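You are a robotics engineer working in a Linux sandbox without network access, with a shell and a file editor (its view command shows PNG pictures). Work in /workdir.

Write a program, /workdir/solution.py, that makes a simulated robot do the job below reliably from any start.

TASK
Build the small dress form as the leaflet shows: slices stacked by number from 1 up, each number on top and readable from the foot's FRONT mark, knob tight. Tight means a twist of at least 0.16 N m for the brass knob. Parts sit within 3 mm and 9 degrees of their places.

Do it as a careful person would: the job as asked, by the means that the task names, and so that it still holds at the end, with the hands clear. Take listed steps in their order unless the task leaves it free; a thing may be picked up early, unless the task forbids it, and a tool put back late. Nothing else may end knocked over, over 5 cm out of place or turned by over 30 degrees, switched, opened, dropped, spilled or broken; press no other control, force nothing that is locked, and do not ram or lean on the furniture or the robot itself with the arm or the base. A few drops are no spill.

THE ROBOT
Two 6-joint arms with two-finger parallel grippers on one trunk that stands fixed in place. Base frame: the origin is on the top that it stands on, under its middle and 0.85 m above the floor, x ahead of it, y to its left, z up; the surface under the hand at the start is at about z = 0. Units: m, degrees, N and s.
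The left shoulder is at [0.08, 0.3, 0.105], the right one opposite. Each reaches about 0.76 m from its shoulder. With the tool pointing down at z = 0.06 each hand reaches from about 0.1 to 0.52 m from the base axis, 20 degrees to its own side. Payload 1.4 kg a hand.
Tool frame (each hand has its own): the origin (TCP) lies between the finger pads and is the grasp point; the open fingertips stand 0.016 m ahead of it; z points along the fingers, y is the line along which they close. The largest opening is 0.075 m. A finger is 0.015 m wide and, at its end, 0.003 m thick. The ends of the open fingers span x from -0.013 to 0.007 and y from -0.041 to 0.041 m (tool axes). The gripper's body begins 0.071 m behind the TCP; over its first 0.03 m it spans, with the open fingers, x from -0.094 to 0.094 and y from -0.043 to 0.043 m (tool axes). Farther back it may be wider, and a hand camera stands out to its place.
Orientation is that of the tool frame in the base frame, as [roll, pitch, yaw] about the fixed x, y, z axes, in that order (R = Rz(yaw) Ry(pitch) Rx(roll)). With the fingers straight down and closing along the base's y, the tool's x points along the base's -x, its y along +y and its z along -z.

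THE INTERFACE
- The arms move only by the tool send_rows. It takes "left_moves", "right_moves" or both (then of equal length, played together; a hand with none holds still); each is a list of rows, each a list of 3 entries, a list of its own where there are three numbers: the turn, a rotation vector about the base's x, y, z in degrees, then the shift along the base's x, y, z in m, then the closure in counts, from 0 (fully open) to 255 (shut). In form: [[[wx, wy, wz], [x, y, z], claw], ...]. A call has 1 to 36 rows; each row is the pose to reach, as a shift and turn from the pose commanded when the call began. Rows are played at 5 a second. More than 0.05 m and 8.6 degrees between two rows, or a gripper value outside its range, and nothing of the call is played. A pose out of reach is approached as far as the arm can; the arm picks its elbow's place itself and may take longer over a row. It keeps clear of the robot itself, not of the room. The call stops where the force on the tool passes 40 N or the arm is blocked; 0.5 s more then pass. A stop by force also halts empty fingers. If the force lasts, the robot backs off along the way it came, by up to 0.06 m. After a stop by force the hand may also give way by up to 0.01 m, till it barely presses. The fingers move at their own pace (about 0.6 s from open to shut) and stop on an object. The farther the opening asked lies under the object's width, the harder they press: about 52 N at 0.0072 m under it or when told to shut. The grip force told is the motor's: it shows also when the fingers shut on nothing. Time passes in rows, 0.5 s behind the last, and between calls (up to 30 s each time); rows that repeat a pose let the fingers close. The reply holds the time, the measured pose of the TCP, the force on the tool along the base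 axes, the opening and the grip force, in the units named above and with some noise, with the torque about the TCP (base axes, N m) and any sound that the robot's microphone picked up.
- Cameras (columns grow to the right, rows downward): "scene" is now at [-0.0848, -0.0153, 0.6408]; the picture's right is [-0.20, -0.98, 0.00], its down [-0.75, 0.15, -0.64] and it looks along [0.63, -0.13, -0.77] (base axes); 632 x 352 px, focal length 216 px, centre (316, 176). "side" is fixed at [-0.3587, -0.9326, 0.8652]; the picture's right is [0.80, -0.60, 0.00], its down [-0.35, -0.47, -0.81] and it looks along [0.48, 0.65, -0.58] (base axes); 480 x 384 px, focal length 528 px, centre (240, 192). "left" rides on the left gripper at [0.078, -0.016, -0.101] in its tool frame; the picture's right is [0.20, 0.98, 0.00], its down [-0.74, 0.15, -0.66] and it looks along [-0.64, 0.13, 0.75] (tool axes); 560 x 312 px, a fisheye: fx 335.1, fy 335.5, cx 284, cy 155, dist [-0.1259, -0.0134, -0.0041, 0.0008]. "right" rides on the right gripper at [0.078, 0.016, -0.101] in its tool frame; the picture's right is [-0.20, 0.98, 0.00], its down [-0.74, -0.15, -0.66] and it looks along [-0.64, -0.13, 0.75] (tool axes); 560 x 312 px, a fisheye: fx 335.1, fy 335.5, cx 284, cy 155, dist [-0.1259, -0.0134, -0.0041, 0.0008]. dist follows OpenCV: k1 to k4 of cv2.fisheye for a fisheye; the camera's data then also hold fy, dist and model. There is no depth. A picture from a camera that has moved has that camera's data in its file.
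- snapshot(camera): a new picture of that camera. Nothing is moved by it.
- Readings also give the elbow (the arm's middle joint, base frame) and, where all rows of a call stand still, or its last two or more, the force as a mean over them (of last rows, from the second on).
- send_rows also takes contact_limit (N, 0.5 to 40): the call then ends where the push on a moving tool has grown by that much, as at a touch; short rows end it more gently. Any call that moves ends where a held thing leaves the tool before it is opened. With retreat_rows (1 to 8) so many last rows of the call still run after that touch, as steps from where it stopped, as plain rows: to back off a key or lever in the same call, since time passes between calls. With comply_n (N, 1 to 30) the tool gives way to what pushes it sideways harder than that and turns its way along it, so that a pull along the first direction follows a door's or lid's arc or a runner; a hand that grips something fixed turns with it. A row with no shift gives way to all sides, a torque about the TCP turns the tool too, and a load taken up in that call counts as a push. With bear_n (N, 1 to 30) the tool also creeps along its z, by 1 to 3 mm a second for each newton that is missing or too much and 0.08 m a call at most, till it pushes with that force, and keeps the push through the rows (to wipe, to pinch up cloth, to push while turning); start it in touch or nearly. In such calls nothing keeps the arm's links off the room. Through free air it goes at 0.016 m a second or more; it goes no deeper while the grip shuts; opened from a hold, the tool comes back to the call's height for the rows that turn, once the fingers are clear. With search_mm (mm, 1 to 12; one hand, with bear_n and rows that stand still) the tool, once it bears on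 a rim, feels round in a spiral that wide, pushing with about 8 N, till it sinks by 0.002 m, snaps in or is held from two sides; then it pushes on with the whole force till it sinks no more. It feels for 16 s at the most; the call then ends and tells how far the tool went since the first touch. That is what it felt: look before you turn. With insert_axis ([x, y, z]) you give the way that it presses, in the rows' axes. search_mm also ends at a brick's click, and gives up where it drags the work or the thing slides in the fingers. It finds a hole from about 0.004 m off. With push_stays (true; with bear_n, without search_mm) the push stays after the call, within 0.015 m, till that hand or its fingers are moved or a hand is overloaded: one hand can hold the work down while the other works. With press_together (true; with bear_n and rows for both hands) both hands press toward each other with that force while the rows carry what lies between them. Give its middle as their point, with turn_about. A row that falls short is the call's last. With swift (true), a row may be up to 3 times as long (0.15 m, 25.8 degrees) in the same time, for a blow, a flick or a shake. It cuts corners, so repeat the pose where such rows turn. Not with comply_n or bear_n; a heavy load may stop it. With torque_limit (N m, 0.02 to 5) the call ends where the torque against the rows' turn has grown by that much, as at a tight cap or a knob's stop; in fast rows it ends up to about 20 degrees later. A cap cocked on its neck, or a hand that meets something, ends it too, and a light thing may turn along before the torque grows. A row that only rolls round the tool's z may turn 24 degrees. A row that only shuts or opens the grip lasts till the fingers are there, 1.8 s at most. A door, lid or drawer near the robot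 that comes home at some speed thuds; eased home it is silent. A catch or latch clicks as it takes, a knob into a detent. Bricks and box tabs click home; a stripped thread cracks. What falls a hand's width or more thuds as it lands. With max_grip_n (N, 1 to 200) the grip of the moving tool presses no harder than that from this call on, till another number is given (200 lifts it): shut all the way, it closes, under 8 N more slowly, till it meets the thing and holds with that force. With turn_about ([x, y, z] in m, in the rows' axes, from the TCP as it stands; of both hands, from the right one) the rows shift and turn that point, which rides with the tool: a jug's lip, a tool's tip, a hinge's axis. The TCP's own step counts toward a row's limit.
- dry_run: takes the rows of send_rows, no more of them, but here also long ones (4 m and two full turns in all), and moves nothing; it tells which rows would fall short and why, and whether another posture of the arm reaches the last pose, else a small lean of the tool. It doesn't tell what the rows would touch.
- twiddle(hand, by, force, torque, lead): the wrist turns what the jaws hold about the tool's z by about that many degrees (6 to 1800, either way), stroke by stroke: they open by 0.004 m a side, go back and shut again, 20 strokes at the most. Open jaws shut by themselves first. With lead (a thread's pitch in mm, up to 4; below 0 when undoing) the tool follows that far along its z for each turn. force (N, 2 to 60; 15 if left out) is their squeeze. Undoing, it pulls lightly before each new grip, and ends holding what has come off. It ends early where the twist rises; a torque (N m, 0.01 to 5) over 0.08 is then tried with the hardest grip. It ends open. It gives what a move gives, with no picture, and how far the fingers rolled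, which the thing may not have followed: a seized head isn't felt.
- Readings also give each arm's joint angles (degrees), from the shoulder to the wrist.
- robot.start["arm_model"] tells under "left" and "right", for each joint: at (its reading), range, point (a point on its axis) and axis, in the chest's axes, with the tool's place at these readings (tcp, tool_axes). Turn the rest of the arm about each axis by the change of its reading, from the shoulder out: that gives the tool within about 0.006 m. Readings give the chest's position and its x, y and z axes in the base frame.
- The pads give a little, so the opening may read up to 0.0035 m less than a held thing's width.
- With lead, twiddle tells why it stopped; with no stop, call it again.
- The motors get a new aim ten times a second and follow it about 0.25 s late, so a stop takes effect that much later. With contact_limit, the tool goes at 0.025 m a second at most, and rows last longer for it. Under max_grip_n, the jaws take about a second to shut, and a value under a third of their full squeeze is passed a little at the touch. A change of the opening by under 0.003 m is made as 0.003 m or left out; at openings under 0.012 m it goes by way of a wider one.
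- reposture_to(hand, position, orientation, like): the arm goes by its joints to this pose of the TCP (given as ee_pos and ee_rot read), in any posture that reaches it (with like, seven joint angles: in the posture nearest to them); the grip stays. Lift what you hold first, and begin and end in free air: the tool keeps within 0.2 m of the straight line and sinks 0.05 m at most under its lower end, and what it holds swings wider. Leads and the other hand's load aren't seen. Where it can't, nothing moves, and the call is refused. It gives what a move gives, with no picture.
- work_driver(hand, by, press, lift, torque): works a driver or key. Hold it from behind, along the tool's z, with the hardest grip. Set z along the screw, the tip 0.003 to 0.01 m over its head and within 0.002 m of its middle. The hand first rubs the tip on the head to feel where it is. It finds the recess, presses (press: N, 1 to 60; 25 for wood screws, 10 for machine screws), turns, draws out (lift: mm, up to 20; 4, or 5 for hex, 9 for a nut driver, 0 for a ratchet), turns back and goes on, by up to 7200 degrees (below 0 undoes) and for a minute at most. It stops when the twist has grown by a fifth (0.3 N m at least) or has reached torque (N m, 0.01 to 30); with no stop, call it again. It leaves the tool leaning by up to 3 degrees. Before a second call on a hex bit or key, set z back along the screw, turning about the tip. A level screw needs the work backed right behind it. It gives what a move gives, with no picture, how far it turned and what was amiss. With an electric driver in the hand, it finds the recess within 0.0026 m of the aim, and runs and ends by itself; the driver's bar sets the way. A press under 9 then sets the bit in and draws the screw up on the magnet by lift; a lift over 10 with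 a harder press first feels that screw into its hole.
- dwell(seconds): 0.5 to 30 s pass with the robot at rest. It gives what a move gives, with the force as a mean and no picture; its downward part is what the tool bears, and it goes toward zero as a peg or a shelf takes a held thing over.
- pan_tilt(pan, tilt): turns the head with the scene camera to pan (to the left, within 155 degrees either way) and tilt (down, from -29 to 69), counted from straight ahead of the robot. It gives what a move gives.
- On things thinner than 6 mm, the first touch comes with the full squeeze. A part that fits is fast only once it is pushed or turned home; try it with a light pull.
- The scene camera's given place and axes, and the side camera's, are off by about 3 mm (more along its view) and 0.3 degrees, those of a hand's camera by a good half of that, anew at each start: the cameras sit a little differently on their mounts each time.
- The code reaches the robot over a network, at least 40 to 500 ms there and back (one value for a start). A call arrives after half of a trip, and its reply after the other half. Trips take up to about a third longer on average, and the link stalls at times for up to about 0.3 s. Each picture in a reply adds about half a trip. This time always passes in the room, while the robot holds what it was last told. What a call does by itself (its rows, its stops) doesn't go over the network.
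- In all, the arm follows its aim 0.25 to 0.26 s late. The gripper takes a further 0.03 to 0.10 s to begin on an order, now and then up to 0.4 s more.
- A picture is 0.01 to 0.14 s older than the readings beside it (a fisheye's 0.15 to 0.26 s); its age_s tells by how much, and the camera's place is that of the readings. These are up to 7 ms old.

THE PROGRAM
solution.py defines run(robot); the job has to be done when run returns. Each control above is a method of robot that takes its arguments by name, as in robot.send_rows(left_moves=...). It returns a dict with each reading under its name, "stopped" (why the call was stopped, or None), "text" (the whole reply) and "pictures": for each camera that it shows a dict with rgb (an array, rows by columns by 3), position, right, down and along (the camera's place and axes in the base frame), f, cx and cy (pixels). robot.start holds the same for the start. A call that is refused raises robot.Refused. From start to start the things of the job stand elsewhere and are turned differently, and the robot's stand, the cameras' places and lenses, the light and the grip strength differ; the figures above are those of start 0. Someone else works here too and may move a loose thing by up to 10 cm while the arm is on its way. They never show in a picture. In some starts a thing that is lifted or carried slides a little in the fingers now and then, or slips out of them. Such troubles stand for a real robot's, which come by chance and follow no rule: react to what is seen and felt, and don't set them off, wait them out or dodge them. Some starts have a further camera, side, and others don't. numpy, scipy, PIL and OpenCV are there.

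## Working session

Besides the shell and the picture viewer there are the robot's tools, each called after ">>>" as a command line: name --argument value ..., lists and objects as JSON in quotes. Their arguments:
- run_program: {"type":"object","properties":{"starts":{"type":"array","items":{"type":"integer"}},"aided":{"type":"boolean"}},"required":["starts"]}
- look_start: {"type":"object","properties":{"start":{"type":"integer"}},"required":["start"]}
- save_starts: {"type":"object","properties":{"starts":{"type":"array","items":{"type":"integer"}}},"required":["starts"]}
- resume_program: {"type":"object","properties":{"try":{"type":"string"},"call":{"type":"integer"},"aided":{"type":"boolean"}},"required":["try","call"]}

Start 0 reads:
time: 0.0
left_ee_pos: [0.3994, 0.2925, 0.1158]
left_ee_rot: [-178.8, 0.0, -179.5]
left_force: [0.7, 0.0, 0.0]
left_moment: [-0.03, -0.01, -0.02]
left_gripper_width: 0.075
left_grasp_force: 0.1
left_joint angles: [0.5, 25.0, 0.0, 76.0, 79.0, 88.8, 1.0]
left_elbow: [0.1919, 0.299, 0.3441]
right_ee_pos: [0.3993, -0.292, 0.1229]
right_ee_rot: [178.8, -0.4, 179.6]
right_force: [0.3, 0.4, -0.7]
right_moment: [0.01, -0.02, -0.03]
right_gripper_width: 0.075
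right_grasp_force: 0.1
right_joint angles: [0.7, 25.5, 0.0, 73.9, 81.1, 88.8, 1.0]
right_elbow: [0.1939, -0.2979, 0.3432]
chest position: [0.0, -0.0001, 0.1052]
chest axes: [[1.0, 0.0, 0.0], [0.0, 1.0, 0.0], [0.0, 0.0, 1.0]]
head pan, tilt: [-11.5, 50.2]
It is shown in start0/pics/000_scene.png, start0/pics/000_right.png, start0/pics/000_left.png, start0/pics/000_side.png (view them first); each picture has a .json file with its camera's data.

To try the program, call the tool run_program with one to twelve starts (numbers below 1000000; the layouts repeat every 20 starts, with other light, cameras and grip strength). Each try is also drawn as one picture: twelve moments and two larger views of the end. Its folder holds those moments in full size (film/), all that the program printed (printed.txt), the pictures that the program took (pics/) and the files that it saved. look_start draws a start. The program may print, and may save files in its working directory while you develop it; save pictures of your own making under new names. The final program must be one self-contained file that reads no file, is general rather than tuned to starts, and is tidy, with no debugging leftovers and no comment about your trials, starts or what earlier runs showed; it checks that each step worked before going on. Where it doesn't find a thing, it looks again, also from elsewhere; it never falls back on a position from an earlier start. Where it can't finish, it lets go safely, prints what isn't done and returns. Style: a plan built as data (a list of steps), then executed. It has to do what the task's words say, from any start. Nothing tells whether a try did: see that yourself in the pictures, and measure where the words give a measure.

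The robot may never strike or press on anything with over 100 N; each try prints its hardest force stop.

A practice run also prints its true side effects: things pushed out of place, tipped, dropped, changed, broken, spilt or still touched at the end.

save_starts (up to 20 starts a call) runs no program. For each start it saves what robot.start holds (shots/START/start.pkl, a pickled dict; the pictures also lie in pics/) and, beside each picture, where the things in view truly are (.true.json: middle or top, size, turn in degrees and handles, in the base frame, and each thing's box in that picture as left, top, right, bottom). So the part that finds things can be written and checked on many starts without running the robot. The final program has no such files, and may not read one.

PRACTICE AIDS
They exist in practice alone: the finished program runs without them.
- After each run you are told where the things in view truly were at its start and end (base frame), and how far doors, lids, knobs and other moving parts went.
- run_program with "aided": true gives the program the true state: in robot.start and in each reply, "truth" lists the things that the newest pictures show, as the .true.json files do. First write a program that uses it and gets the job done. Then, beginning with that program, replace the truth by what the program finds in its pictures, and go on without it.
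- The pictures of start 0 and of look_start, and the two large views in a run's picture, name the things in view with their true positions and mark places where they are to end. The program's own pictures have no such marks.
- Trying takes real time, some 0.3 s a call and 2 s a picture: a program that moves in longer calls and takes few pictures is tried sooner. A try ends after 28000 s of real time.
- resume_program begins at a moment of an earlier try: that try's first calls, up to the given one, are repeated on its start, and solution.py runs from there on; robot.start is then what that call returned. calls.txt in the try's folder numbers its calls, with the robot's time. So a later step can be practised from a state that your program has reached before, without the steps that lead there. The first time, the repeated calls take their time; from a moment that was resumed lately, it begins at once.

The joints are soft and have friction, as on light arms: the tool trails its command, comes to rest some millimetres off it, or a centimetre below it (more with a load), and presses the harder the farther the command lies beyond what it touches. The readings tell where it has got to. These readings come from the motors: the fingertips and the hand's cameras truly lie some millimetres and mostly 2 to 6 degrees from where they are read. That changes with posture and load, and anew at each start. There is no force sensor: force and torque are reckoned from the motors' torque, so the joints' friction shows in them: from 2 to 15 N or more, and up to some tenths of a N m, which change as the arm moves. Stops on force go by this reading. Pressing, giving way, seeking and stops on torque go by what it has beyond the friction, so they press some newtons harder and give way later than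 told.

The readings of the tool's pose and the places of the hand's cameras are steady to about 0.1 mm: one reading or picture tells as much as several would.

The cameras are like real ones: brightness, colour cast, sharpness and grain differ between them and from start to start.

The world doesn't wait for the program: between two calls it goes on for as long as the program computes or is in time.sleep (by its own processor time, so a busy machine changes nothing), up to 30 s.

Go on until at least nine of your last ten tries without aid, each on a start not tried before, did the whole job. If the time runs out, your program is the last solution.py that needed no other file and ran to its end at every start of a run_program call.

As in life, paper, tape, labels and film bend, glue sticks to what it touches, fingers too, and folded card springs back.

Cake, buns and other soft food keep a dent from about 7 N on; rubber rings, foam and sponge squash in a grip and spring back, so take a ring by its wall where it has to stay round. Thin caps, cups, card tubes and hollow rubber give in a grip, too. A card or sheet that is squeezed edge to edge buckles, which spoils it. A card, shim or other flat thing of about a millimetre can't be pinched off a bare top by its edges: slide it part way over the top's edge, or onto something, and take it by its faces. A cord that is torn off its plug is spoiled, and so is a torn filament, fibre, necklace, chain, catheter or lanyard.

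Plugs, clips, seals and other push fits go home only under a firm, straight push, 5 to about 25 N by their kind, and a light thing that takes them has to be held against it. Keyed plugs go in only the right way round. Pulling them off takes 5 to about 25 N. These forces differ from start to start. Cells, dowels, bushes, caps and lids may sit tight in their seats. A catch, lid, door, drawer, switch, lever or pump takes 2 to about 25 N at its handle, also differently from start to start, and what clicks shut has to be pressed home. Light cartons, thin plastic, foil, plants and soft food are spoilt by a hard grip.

```bash
cd /workdir; ls -laR . | head -50; cat start0/pics/*.json; nproc; free -g; python3 -c "import cv2, scipy, numpy, sys; print(cv2.__version__, scipy.__version__, numpy.__version__, sys.version)"
```

```text
.:
total 16
drwxr-xr-x  4 agent agent 4096 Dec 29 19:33 .
drwxr-xr-x 22 root  root  4096 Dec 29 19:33 ..
drwxr-xr-x  2 agent agent 4096 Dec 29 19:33 pics
drwxr-xr-x  3 agent agent 4096 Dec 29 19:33 start0

./pics:
total 8
drwxr-xr-x 2 agent agent 4096 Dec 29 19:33 .
drwxr-xr-x 4 agent agent 4096 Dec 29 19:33 ..

./start0:
total 12
drwxr-xr-x 3 agent agent 4096 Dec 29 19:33 .
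drwxr-xr-x 4 agent agent 4096 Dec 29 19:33 ..
drwxr-xr-x 2 agent agent 4096 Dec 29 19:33 pics

./start0/pics:
total 1200
drwxr-xr-x 2 agent agent   4096 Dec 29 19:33 .
drwxr-xr-x 3 agent agent   4096 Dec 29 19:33 ..
-rw-r--r-- 1 agent agent    277 Jan  1  1970 000_left.json
-rw-r--r-- 1 agent agent 253850 Jan  1  1970 000_left.png
-rw-r--r-- 1 agent agent    277 Jan  1  1970 000_right.json
-rw-r--r-- 1 agent agent 228557 Jan  1  1970 000_right.png
-rw-r--r-- 1 agent agent    201 Jan  1  1970 000_scene.json
-rw-r--r-- 1 agent agent 376840 Jan  1  1970 000_scene.png
-rw-r--r-- 1 agent agent    200 Jan  1  1970 000_side.json
-rw-r--r-- 1 agent agent 336835 Jan  1  1970 000_side.png
{"position": [0.3213, 0.2778, 0.2175], "right": [-0.2099, 0.9775, -0.0208], "down": [0.7369, 0.1721, 0.6537], "along": [0.6426, 0.1219, -0.7565], "f": 335.1, "cx": 284.0, "cy": 155.0, "fy": 335.5, "dist": [-0.1259, -0.0134, -0.0041, 0.0008], "model": "fisheye", "age_s": 0.176}{"position": [0.3232, -0.2777, 0.225], "right": [0.2102, 0.9775, 0.0186], "down": [0.7415, -0.1718, 0.6486], "along": [0.6372, -0.1225, -0.7609], "f": 335.1, "cx": 284.0, "cy": 155.0, "fy": 335.5, "dist": [-0.1259, -0.0134, -0.0041, 0.0008], "model": "fisheye", "age_s": 0.221}{"position": [-0.0848, -0.0153, 0.6408], "right": [-0.1995, -0.9799, 0.0], "down": [-0.7533, 0.1533, -0.6396], "along": [0.6267, -0.1276, -0.7687], "f": 216.4, "cx": 316.0, "cy": 176.0, "age_s": 0.043}{"position": [-0.3587, -0.9326, 0.8652], "right": [0.8033, -0.5956, 0.0], "down": [-0.3474, -0.4685, -0.8123], "along": [0.4838, 0.6525, -0.5832], "f": 527.5, "cx": 240.0, "cy": 192.0, "age_s": 0.092}2
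               total        used        free      shared  buff/cache   available
Mem:               3           0           3           0           0           3
Swap:              0           0           0
4.12.0 1.16.1 2.3.5 3.13.15 (main, Aug  5 2026, 12:25:43) [GCC 15.3.0]
```

View /workdir/start0/pics/000_scene.png

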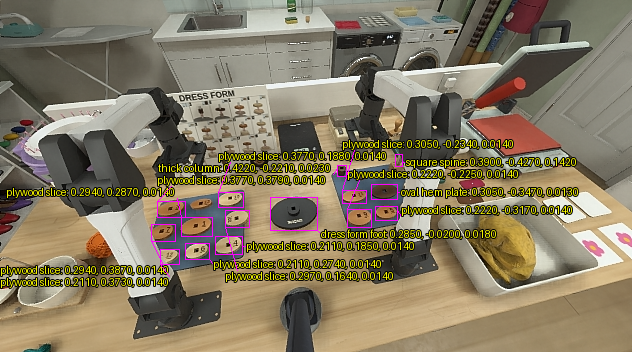

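View /workdir/start0/pics/000_right.png

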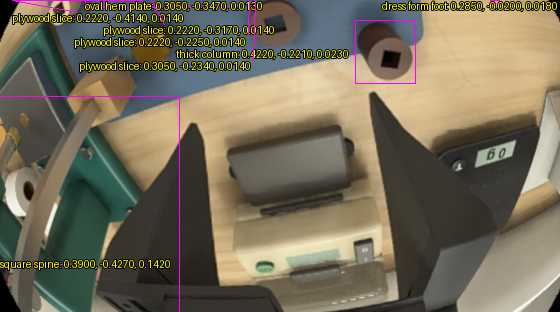

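View /workdir/start0/pics/000_left.png

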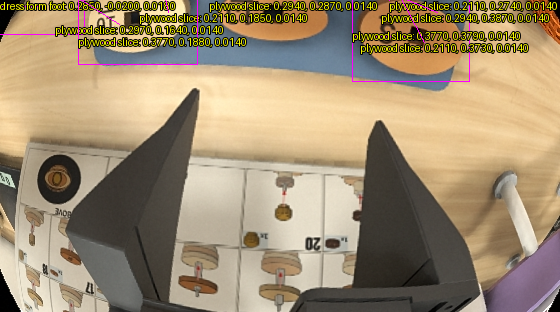

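View /workdir/start0/pics/000_side.png

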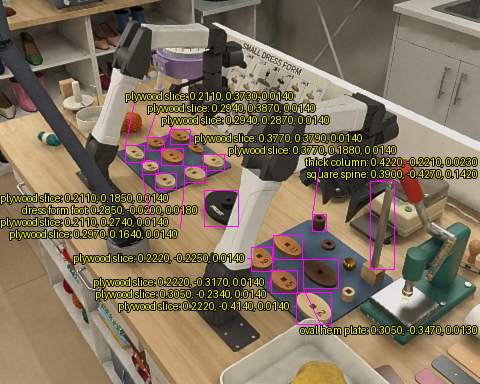

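>>> save_starts --starts '[0,1,2,3,4,5,6,7,8,9,10,11,12,13,14,15,16,17,18,19]'

```text
shots/0: start.pkl, pics/000_scene.true.json, pics/000_right.true.json, pics/000_left.true.json, pics/000_side.true.json
shots/1: start.pkl, pics/000_scene.true.json, pics/000_right.true.json, pics/000_left.true.json, pics/000_side.true.json
shots/2: start.pkl, pics/000_scene.true.json, pics/000_right.true.json, pics/000_left.true.json, pics/000_side.true.json
shots/3: start.pkl, pics/000_scene.true.json, pics/000_right.true.json, pics/000_left.true.json, pics/000_side.true.json
shots/4: start.pkl, pics/000_scene.true.json, pics/000_right.true.json, pics/000_left.true.json, pics/000_side.true.json
shots/5: start.pkl, pics/000_scene.true.json, pics/000_right.true.json, pics/000_left.true.json, pics/000_side.true.json
shots/6: start.pkl, pics/000_scene.true.json, pics/000_right.true.json, pics/000_left.true.json, pics/000_side.true.json
shots/7: start.pkl, pics/000_scene.true.json, pics/000_right.true.json, pics/000_left.true.json, pics/000_side.true.json
shots/8: start.pkl, pics/000_scene.true.json, pics/000_right.true.json, pics/000_left.true.json, pics/000_side.true.json
shots/9: start.pkl, pics/000_scene.true.json, pics/000_right.true.json, pics/000_left.true.json, pics/000_side.true.json
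shots/10: start.pkl, pics/000_scene.true.json, pics/000_right.true.json, pics/000_left.true.json, pics/000_side.true.json
shots/11: start.pkl, pics/000_scene.true.json, pics/000_right.true.json, pics/000_left.true.json, pics/000_side.true.json
shots/12: start.pkl, pics/000_scene.true.json, pics/000_right.true.json, pics/000_left.true.json, pics/000_side.true.json
shots/13: start.pkl, pics/000_scene.true.json, pics/000_right.true.json, pics/000_left.true.json, pics/000_side.true.json
shots/14: start.pkl, pics/000_scene.true.json, pics/000_right.true.json, pics/000_left.true.json, pics/000_side.true.json
shots/15: start.pkl, pics/000_scene.true.json, pics/000_right.true.json, pics/000_left.true.json, pics/000_side.true.json
shots/16: start.pkl, pics/000_scene.true.json, pics/000_right.true.json, pics/000_left.true.json, pics/000_side.true.json
shots/17: start.pkl, pics/000_scene.true.json, pics/000_right.true.json, pics/000_left.true.json, pics/000_side.true.json
shots/18: start.pkl, pics/000_scene.true.json, pics/000_right.true.json, pics/000_left.true.json, pics/000_side.true.json
shots/19: start.pkl, pics/000_scene.true.json, pics/000_right.true.json, pics/000_left.true.json, pics/000_side.true.json
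```

```bash
cd /workdir; ls -R shots/0; for f in shots/0/pics/*.true.json; do echo $f; cat $f; echo; done; python3 -c "
import pickle
d=pickle.load(open('shots/0/start.pkl','rb'))
for k,v in d.items():
    if k=='pictures':
        for c,p in v.items(): print(c,{a:(b if a!='rgb' else b.shape) for a,b in p.items()})
    else: print(k,':',v)
"
```

```text
shots/0:
pics
start.pkl

shots/0/pics:
000_left.json
000_left.png
000_left.true.json
000_right.json
000_right.png
000_right.true.json
000_scene.json
000_scene.png
000_scene.true.json
000_side.json
000_side.png
000_side.true.json
shots/0/pics/000_left.true.json
{"time_s": 0.0, "things": [{"name": "dress form foot", "centre": [0.285, -0.02, 0.018], "size": [0.156, 0.116, 0.036], "yaw": -90.0, "tilt": 0, "foot_top_z": [0.0, 0.036], "box": [-3, -88, 84, 34]}, {"name": "square spine", "centre": [0.39, -0.427, 0.142], "size": [0.012, 0.012, 0.267], "yaw": -90.0, "tilt": 0, "foot_top_z": [0.008, 0.275]}, {"name": "thick column", "centre": [0.422, -0.221, 0.023], "size": [0.032, 0.032, 0.03], "yaw": -108.0, "tilt": 0, "foot_top_z": [0.008, 0.038]}, {"name": "oval hem plate", "centre": [0.305, -0.347, 0.013], "size": [0.096, 0.059, 0.009], "yaw": -90.0, "tilt": 0, "foot_top_z": [0.008, 0.017]}, {"name": "plywood slice", "centre": [0.294, 0.287, 0.014], "size": [0.09, 0.058, 0.012], "yaw": -90.0, "tilt": 0, "foot_top_z": [0.008, 0.02], "box": [209, -123, 379, -52]}, {"name": "plywood slice", "centre": [0.222, -0.414, 0.014], "size": [0.087, 0.056, 0.012], "yaw": -90.0, "tilt": 0, "foot_top_z": [0.008, 0.02]}, {"name": "plywood slice", "centre": [0.377, 0.379, 0.014], "size": [0.082, 0.054, 0.012], "yaw": -90.0, "tilt": 0, "foot_top_z": [0.008, 0.02], "box": [352, -10, 469, 81]}, {"name": "plywood slice", "centre": [0.211, 0.185,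 0.014], "size": [0.075, 0.05, 0.012], "yaw": -90.0, "tilt": 0, "foot_top_z": [0.008, 0.02], "box": [139, -143, 198, -120]}, {"name": "plywood slice", "centre": [0.222, -0.317, 0.014], "size": [0.069, 0.046, 0.012], "yaw": -90.0, "tilt": 0, "foot_top_z": [0.008, 0.02]}, {"name": "plywood slice", "centre": [0.211, 0.274, 0.014], "size": [0.062, 0.042, 0.012], "yaw": -90.0, "tilt": 0, "foot_top_z": [0.008, 0.02], "box": [247, -151, 330, -145]}, {"name": "plywood slice", "centre": [0.294, 0.387, 0.014], "size": [0.065, 0.049, 0.012], "yaw": -90.0, "tilt": 0, "foot_top_z": [0.008, 0.02], "box": [381, -102, 493, -11]}, {"name": "plywood slice", "centre": [0.297, 0.164, 0.014], "size": [0.072, 0.053, 0.012], "yaw": 94.0, "tilt": 0, "foot_top_z": [0.008, 0.02], "box": [55, -120, 183, -17]}, {"name": "plywood slice", "centre": [0.222, -0.225, 0.014], "size": [0.078, 0.058, 0.012], "yaw": -90.0, "tilt": 0, "foot_top_z": [0.008, 0.02]}, {"name": "plywood slice", "centre": [0.377, 0.188, 0.014], "size": [0.08, 0.054, 0.012], "yaw": -90.0, "tilt": 0, "foot_top_z": [0.008, 0.02], "box": [78, -33, 197, 64]}, {"name": "plywood slice", "centre": [0.305, -0.234, 0.014], "size": [0.086, 0.048, 0.012], "yaw": -90.0, "tilt": 0, "foot_top_z": [0.008, 0.02]}, {"name": "plywood slice", "centre": [0.211, 0.373, 0.014], "size": [0.094, 0.042, 0.012], "yaw": -90.0, "tilt": 0, "foot_top_z": [0.008, 0.02], "box": [360, -145, 489, -79]}]}
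shots/0/pics/000_right.true.json
{"time_s": 0.0, "things": [{"name": "dress form foot", "centre": [0.285, -0.02, 0.018], "size": [0.156, 0.116, 0.036], "yaw": -90.0, "tilt": 0, "foot_top_z": [0.0, 0.036], "box": [443, -115, 555, -3]}, {"name": "square spine", "centre": [0.39, -0.427, 0.142], "size": [0.012, 0.012, 0.267], "yaw": -90.0, "tilt": 0, "foot_top_z": [0.008, 0.275], "box": [-22, 96, 179, 436]}, {"name": "thick column", "centre": [0.422, -0.221, 0.023], "size": [0.032, 0.032, 0.03], "yaw": -108.0, "tilt": 0, "foot_top_z": [0.008, 0.038], "box": [355, 20, 415, 83]}, {"name": "oval hem plate", "centre": [0.305, -0.347, 0.013], "size": [0.096, 0.059, 0.009], "yaw": -90.0, "tilt": 0, "foot_top_z": [0.008, 0.017], "box": [85, -103, 234, 7]}, {"name": "plywood slice", "centre": [0.294, 0.287, 0.014], "size": [0.09, 0.058, 0.012], "yaw": -90.0, "tilt": 0, "foot_top_z": [0.008, 0.02]}, {"name": "plywood slice", "centre": [0.222, -0.414, 0.014], "size": [0.087, 0.056, 0.012], "yaw": -90.0, "tilt": 0, "foot_top_z": [0.008, 0.02], "box": [12, -124, 142, 0]}, {"name": "plywood slice", "centre": [0.377, 0.379, 0.014], "size": [0.082, 0.054, 0.012], "yaw": -90.0, "tilt": 0, "foot_top_z": [0.008, 0.02]}, {"name": "plywood slice", "centre": [0.211, 0.185, 0.014], "size": [0.075, 0.05, 0.012], "yaw": -90.0, "tilt": 0, "foot_top_z": [0.008, 0.02]}, {"name": "plywood slice", "centre": [0.222, -0.317, 0.014], "size": [0.069, 0.046, 0.012], "yaw": -90.0, "tilt": 0, "foot_top_z": [0.008, 0.02], "box": [103, -148, 226, -89]}, {"name": "plywood slice", "centre": [0.211, 0.274, 0.014], "size": [0.062, 0.042, 0.012], "yaw": -90.0, "tilt": 0, "foot_top_z": [0.008, 0.02]}, {"name": "plywood slice", "centre": [0.294, 0.387, 0.014], "size": [0.065, 0.049, 0.012], "yaw": -90.0, "tilt": 0, "foot_top_z":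 [0.008, 0.02]}, {"name": "plywood slice", "centre": [0.297, 0.164, 0.014], "size": [0.072, 0.053, 0.012], "yaw": 94.0, "tilt": 0, "foot_top_z": [0.008, 0.02]}, {"name": "plywood slice", "centre": [0.222, -0.225, 0.014], "size": [0.078, 0.058, 0.012], "yaw": -90.0, "tilt": 0, "foot_top_z": [0.008, 0.02], "box": [252, -152, 354, -139]}, {"name": "plywood slice", "centre": [0.377, 0.188, 0.014], "size": [0.08, 0.054, 0.012], "yaw": -90.0, "tilt": 0, "foot_top_z": [0.008, 0.02]}, {"name": "plywood slice", "centre": [0.305, -0.234, 0.014], "size": [0.086, 0.048, 0.012], "yaw": -90.0, "tilt": 0, "foot_top_z": [0.008, 0.02], "box": [257, -127, 410, -55]}, {"name": "plywood slice", "centre": [0.211, 0.373, 0.014], "size": [0.094, 0.042, 0.012], "yaw": -90.0, "tilt": 0, "foot_top_z": [0.008, 0.02]}]}
shots/0/pics/000_scene.true.json
{"time_s": 0.0, "things": [{"name": "dress form foot", "centre": [0.285, -0.02, 0.018], "size": [0.156, 0.116, 0.036], "yaw": -90.0, "tilt": 0, "foot_top_z": [0.0, 0.036], "box": [270, 197, 317, 230]}, {"name": "square spine", "centre": [0.39, -0.427, 0.142], "size": [0.012, 0.012, 0.267], "yaw": -90.0, "tilt": 0, "foot_top_z": [0.008, 0.275], "box": [395, 154, 402, 166]}, {"name": "thick column", "centre": [0.422, -0.221, 0.023], "size": [0.032, 0.032, 0.03], "yaw": -108.0, "tilt": 0, "foot_top_z": [0.008, 0.038], "box": [337, 165, 346, 176]}, {"name": "oval hem plate", "centre": [0.305, -0.347, 0.013], "size": [0.096, 0.059, 0.009], "yaw": -90.0, "tilt": 0, "foot_top_z": [0.008, 0.017], "box": [371, 184, 397, 199]}, {"name": "plywood slice", "centre": [0.294, 0.287, 0.014], "size": [0.09, 0.058, 0.012], "yaw": -90.0, "tilt": 0, "foot_top_z": [0.008, 0.02], "box": [181, 217, 212, 236]}, {"name": "plywood slice", "centre": [0.222, -0.414, 0.014], "size":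 [0.087, 0.056, 0.012], "yaw": -90.0, "tilt": 0, "foot_top_z": [0.008, 0.02]}, {"name": "plywood slice", "centre": [0.377, 0.379, 0.014], "size": [0.082, 0.054, 0.012], "yaw": -90.0, "tilt": 0, "foot_top_z": [0.008, 0.02], "box": [157, 201, 185, 217]}, {"name": "plywood slice", "centre": [0.211, 0.185, 0.014], "size": [0.075, 0.05, 0.012], "yaw": -90.0, "tilt": 0, "foot_top_z": [0.008, 0.02], "box": [215, 236, 242, 254]}, {"name": "plywood slice", "centre": [0.222, -0.317, 0.014], "size": [0.069, 0.046, 0.012], "yaw": -90.0, "tilt": 0, "foot_top_z": [0.008, 0.02], "box": [375, 206, 397, 220]}, {"name": "plywood slice", "centre": [0.211, 0.274, 0.014], "size": [0.062, 0.042, 0.012], "yaw": -90.0, "tilt": 0, "foot_top_z": [0.008, 0.02], "box": [185, 243, 209, 259]}, {"name": "plywood slice", "centre": [0.294, 0.387, 0.014], "size": [0.065, 0.049, 0.012], "yaw": -90.0, "tilt": 0, "foot_top_z": [0.008, 0.02], "box": [151, 224, 175, 241]}, {"name": "plywood slice", "centre": [0.297, 0.164, 0.014], "size": [0.072, 0.053, 0.012], "yaw": 94.0, "tilt": 0, "foot_top_z": [0.008, 0.02], "box": [225, 210, 249, 227]}, {"name": "plywood slice", "centre": [0.222, -0.225, 0.014], "size": [0.078, 0.058, 0.012], "yaw": -90.0, "tilt": 0, "foot_top_z": [0.008, 0.02], "box": [347, 209, 371, 227]}, {"name": "plywood slice", "centre": [0.377, 0.188, 0.014], "size": [0.08, 0.054, 0.012], "yaw": -90.0, "tilt": 0, "foot_top_z": [0.008, 0.02], "box": [218, 192, 243, 207]}, {"name": "plywood slice", "centre": [0.305, -0.234, 0.014], "size": [0.086, 0.048, 0.012], "yaw": -90.0, "tilt": 0, "foot_top_z": [0.008, 0.02], "box": [342, 190, 366, 203]}, {"name": "plywood slice", "centre": [0.211, 0.373, 0.014], "size": [0.094, 0.042, 0.012], "yaw": -90.0, "tilt": 0, "foot_top_z": [0.008, 0.02], "box": [160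, 249, 179, 264]}]}
shots/0/pics/000_side.true.json
{"time_s": 0.0, "things": [{"name": "dress form foot", "centre": [0.285, -0.02, 0.018], "size": [0.156, 0.116, 0.036], "yaw": -90.0, "tilt": 0, "foot_top_z": [0.0, 0.036], "box": [204, 190, 238, 226]}, {"name": "square spine", "centre": [0.39, -0.427, 0.142], "size": [0.012, 0.012, 0.267], "yaw": -90.0, "tilt": 0, "foot_top_z": [0.008, 0.275], "box": [370, 181, 394, 269]}, {"name": "thick column", "centre": [0.422, -0.221, 0.023], "size": [0.032, 0.032, 0.03], "yaw": -108.0, "tilt": 0, "foot_top_z": [0.008, 0.038], "box": [312, 214, 326, 231]}, {"name": "oval hem plate", "centre": [0.305, -0.347, 0.013], "size": [0.096, 0.059, 0.009], "yaw": -90.0, "tilt": 0, "foot_top_z": [0.008, 0.017], "box": [303, 259, 338, 288]}, {"name": "plywood slice", "centre": [0.294, 0.287, 0.014], "size": [0.09, 0.058, 0.012], "yaw": -90.0, "tilt": 0, "foot_top_z": [0.008, 0.02], "box": [161, 148, 183, 165]}, {"name": "plywood slice", "centre": [0.222, -0.414, 0.014], "size": [0.087, 0.056, 0.012], "yaw": -90.0, "tilt": 0, "foot_top_z": [0.008, 0.02], "box": [296, 292, 331, 324]}, {"name": "plywood slice", "centre": [0.377, 0.379, 0.014], "size": [0.082, 0.054, 0.012], "yaw": -90.0, "tilt": 0, "foot_top_z": [0.008, 0.02], "box": [170, 129, 190, 144]}, {"name": "plywood slice", "centre": [0.211, 0.185, 0.014], "size": [0.075, 0.05, 0.012], "yaw": -90.0, "tilt": 0, "foot_top_z": [0.008, 0.02], "box": [155, 173, 176, 189]}, {"name": "plywood slice", "centre": [0.222, -0.317, 0.014], "size": [0.069, 0.046, 0.012], "yaw": -90.0, "tilt": 0, "foot_top_z": [0.008, 0.02], "box": [271, 270, 297, 293]}, {"name": "plywood slice", "centre": [0.211, 0.274, 0.014], "size": [0.062, 0.042, 0.012], "yaw": -90.0, "tilt": 0, "foot_top_z": [0.008, 0.02], "box":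 [142, 161, 158, 174]}, {"name": "plywood slice", "centre": [0.294, 0.387, 0.014], "size": [0.065, 0.049, 0.012], "yaw": -90.0, "tilt": 0, "foot_top_z": [0.008, 0.02], "box": [147, 137, 164, 150]}, {"name": "plywood slice", "centre": [0.297, 0.164, 0.014], "size": [0.072, 0.053, 0.012], "yaw": 94.0, "tilt": 0, "foot_top_z": [0.008, 0.02], "box": [184, 166, 206, 182]}, {"name": "plywood slice", "centre": [0.222, -0.225, 0.014], "size": [0.078, 0.058, 0.012], "yaw": -90.0, "tilt": 0, "foot_top_z": [0.008, 0.02], "box": [251, 247, 272, 271]}, {"name": "plywood slice", "centre": [0.377, 0.188, 0.014], "size": [0.08, 0.054, 0.012], "yaw": -90.0, "tilt": 0, "foot_top_z": [0.008, 0.02], "box": [203, 154, 224, 170]}, {"name": "plywood slice", "centre": [0.305, -0.234, 0.014], "size": [0.086, 0.048, 0.012], "yaw": -90.0, "tilt": 0, "foot_top_z": [0.008, 0.02], "box": [273, 235, 302, 259]}, {"name": "plywood slice", "centre": [0.211, 0.373, 0.014], "size": [0.094, 0.042, 0.012], "yaw": -90.0, "tilt": 0, "foot_top_z": [0.008, 0.02], "box": [125, 145, 144, 162]}]}
stopped : None
text : time: 0.0
left_ee_pos: [0.3994, 0.2925, 0.1158]
left_ee_rot: [-178.8, 0.0, -179.5]
left_force: [0.7, 0.0, 0.0]
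left_moment: [-0.03, -0.01, -0.02]
left_gripper_width: 0.075
left_grasp_force: 0.1
left_joint angles: [0.5, 25.0, 0.0, 76.0, 79.0, 88.8, 1.0]
left_elbow: [0.1919, 0.299, 0.3441]
right_ee_pos: [0.3993, -0.292, 0.1229]
right_ee_rot: [178.8, -0.4, 179.6]
right_force: [0.3, 0.4, -0.7]
right_moment: [0.01, -0.02, -0.03]
right_gripper_width: 0.075
right_grasp_force: 0.1
right_joint angles: [0.7, 25.5, 0.0, 73.9, 81.1, 88.8, 1.0]
right_elbow: [0.1939, -0.2979, 0.3432]
chest position: [0.0, -0.0001, 0.1052]
chest axes: [[1.0, 0.0, 0.0], [0.0, 1.0, 0.0], [0.0, 0.0, 1.0]]
head pan, tilt: [-11.5, 50.2]
time : 0.0
left_ee_pos : [0.3994, 0.2925, 0.1158]
left_ee_rot : [-178.8, 0.0, -179.5]
left_force : [0.7, 0.0, 0.0]
left_moment : [-0.03, -0.01, -0.02]
left_gripper_width : 0.075
left_grasp_force : 0.1
left_joint angles : [0.5, 25.0, 0.0, 76.0, 79.0, 88.8, 1.0]
left_elbow : [0.1919, 0.299, 0.3441]
right_ee_pos : [0.3993, -0.292, 0.1229]
right_ee_rot : [178.8, -0.4, 179.6]
right_force : [0.3, 0.4, -0.7]
right_moment : [0.01, -0.02, -0.03]
right_gripper_width : 0.075
right_grasp_force : 0.1
right_joint angles : [0.7, 25.5, 0.0, 73.9, 81.1, 88.8, 1.0]
right_elbow : [0.1939, -0.2979, 0.3432]
chest position : [0.0, -0.0001, 0.1052]
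chest axes : [[1.0, 0.0, 0.0], [0.0, 1.0, 0.0], [0.0, 0.0, 1.0]]
head pan, tilt : [-11.5, 50.2]
scene {'position': array([-0.0848, -0.0153,  0.6408]), 'right': array([-0.1995, -0.9799,  0.    ]), 'down': array([-0.7533,  0.1533, -0.6396]), 'along': array([ 0.6267, -0.1276, -0.7687]), 'f': 216.4, 'cx': 316.0, 'cy': 176.0, 'age_s': 0.043, 'rgb': (352, 632, 3)}
right {'position': array([ 0.3232, -0.2777,  0.225 ]), 'right': array([0.2102, 0.9775, 0.0186]), 'down': array([ 0.7415, -0.1718,  0.6486]), 'along': array([ 0.6372, -0.1225, -0.7609]), 'f': 335.1, 'cx': 284.0, 'cy': 155.0, 'fy': 335.5, 'dist': array([-0.1259, -0.0134, -0.0041,  0.0008]), 'model': 'fisheye', 'age_s': 0.221, 'rgb': (312, 560, 3)}
left {'position': array([0.3213, 0.2778, 0.2175]), 'right': array([-0.2099,  0.9775, -0.0208]), 'down': array([0.7369, 0.1721, 0.6537]), 'along': array([ 0.6426,  0.1219, -0.7565]), 'f': 335.1, 'cx': 284.0, 'cy': 155.0, 'fy': 335.5, 'dist': array([-0.1259, -0.0134, -0.0041,  0.0008]), 'model': 'fisheye', 'age_s': 0.176, 'rgb': (312, 560, 3)}
side {'position': array([-0.3587, -0.9326,  0.8652]), 'right': array([ 0.8033, -0.5956,  0.    ]), 'down': array([-0.3474, -0.4685, -0.8123]), 'along': array([ 0.4838,  0.6525, -0.5832]), 'f': 527.5, 'cx': 240.0, 'cy': 192.0, 'age_s': 0.092, 'rgb': (384, 480, 3)}
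arm_model : {'left': {'at': [0.54, 25.02, 0.0, 76.04, 78.96, 88.8, 1.0], 'range': [[-148.0, 173.0], [-88.0, 118.0], [0.0, 0.0], [2.0, 175.0], [-88.0, 88.0], [2.0, 178.0], [-118.0, 118.0]], 'point': [[0.06, 0.3, -0.0409], [0.08, 0.2998, 0.0], [0.08, 0.2998, 0.0], [0.1916, 0.2987, 0.2393], [0.4436, 0.2964, 0.2512], [0.4831, 0.296, 0.1771], [0.4436, 0.2957, 0.1419]], 'axis': [[0.0, 0.0, -1.0], [0.0093, 1.0, 0.0], [0.0, 0.0, 0.0], [0.0093, 1.0, 0.0], [0.0093, 1.0, 0.0], [1.0, -0.0093, -0.0003], [0.0005, 0.0209, 0.9998]], 'slides': [False, False, False, False, False, False, False], 'tcp': [0.3995, 0.2926, 0.0109], 'tool_axes': [[-1.0, -0.0082, 0.0007], [-0.0082, 0.9997, -0.0209], [-0.0005, -0.0209, -0.9998]]}, 'right': {'at': [0.66, 25.47, 0.0, 73.85, 81.1, 88.81, 1.04], 'range': [[-148.0, 173.0], [-88.0, 118.0], [0.0, 0.0], [2.0, 175.0], [-88.0, 88.0], [2.0, 178.0], [-118.0, 118.0]], 'point': [[0.06, -0.3, -0.0409], [0.08, -0.2997, 0.0], [0.08, -0.2997, 0.0], [0.1935, -0.2984, 0.2384], [0.445, -0.2955, 0.2579], [0.4839, -0.2951, 0.1836], [0.4442, -0.2948, 0.1486]], 'axis': [[0.0, 0.0, 1.0], [-0.0116, 0.9999, 0.0], [0.0, 0.0, 0.0], [-0.0116, 0.9999, 0.0], [-0.0116, 0.9999, 0.0], [-0.9999, -0.0116, 0.0074], [-0.0076, 0.0207, -0.9998]], 'slides': [False, False, False, False, False, False, False], 'tcp': [0.3992, -0.2918, 0.018], 'tool_axes': [[-1.0, 0.0065, 0.0078], [0.0066, 0.9998, 0.0206], [-0.0076, 0.0207, -0.9998]]}}
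```

```bash
cd /workdir; mkdir -p tmp; python3 -c "
from PIL import Image
for c in ['scene','side','left','right']:
    im=Image.open(f'shots/0/pics/000_{c}.png'); im=im.resize((im.width*3,im.height*3),Image.LANCZOS); im.save(f'tmp/{c}.png')
"
```

```text
(no output)
```

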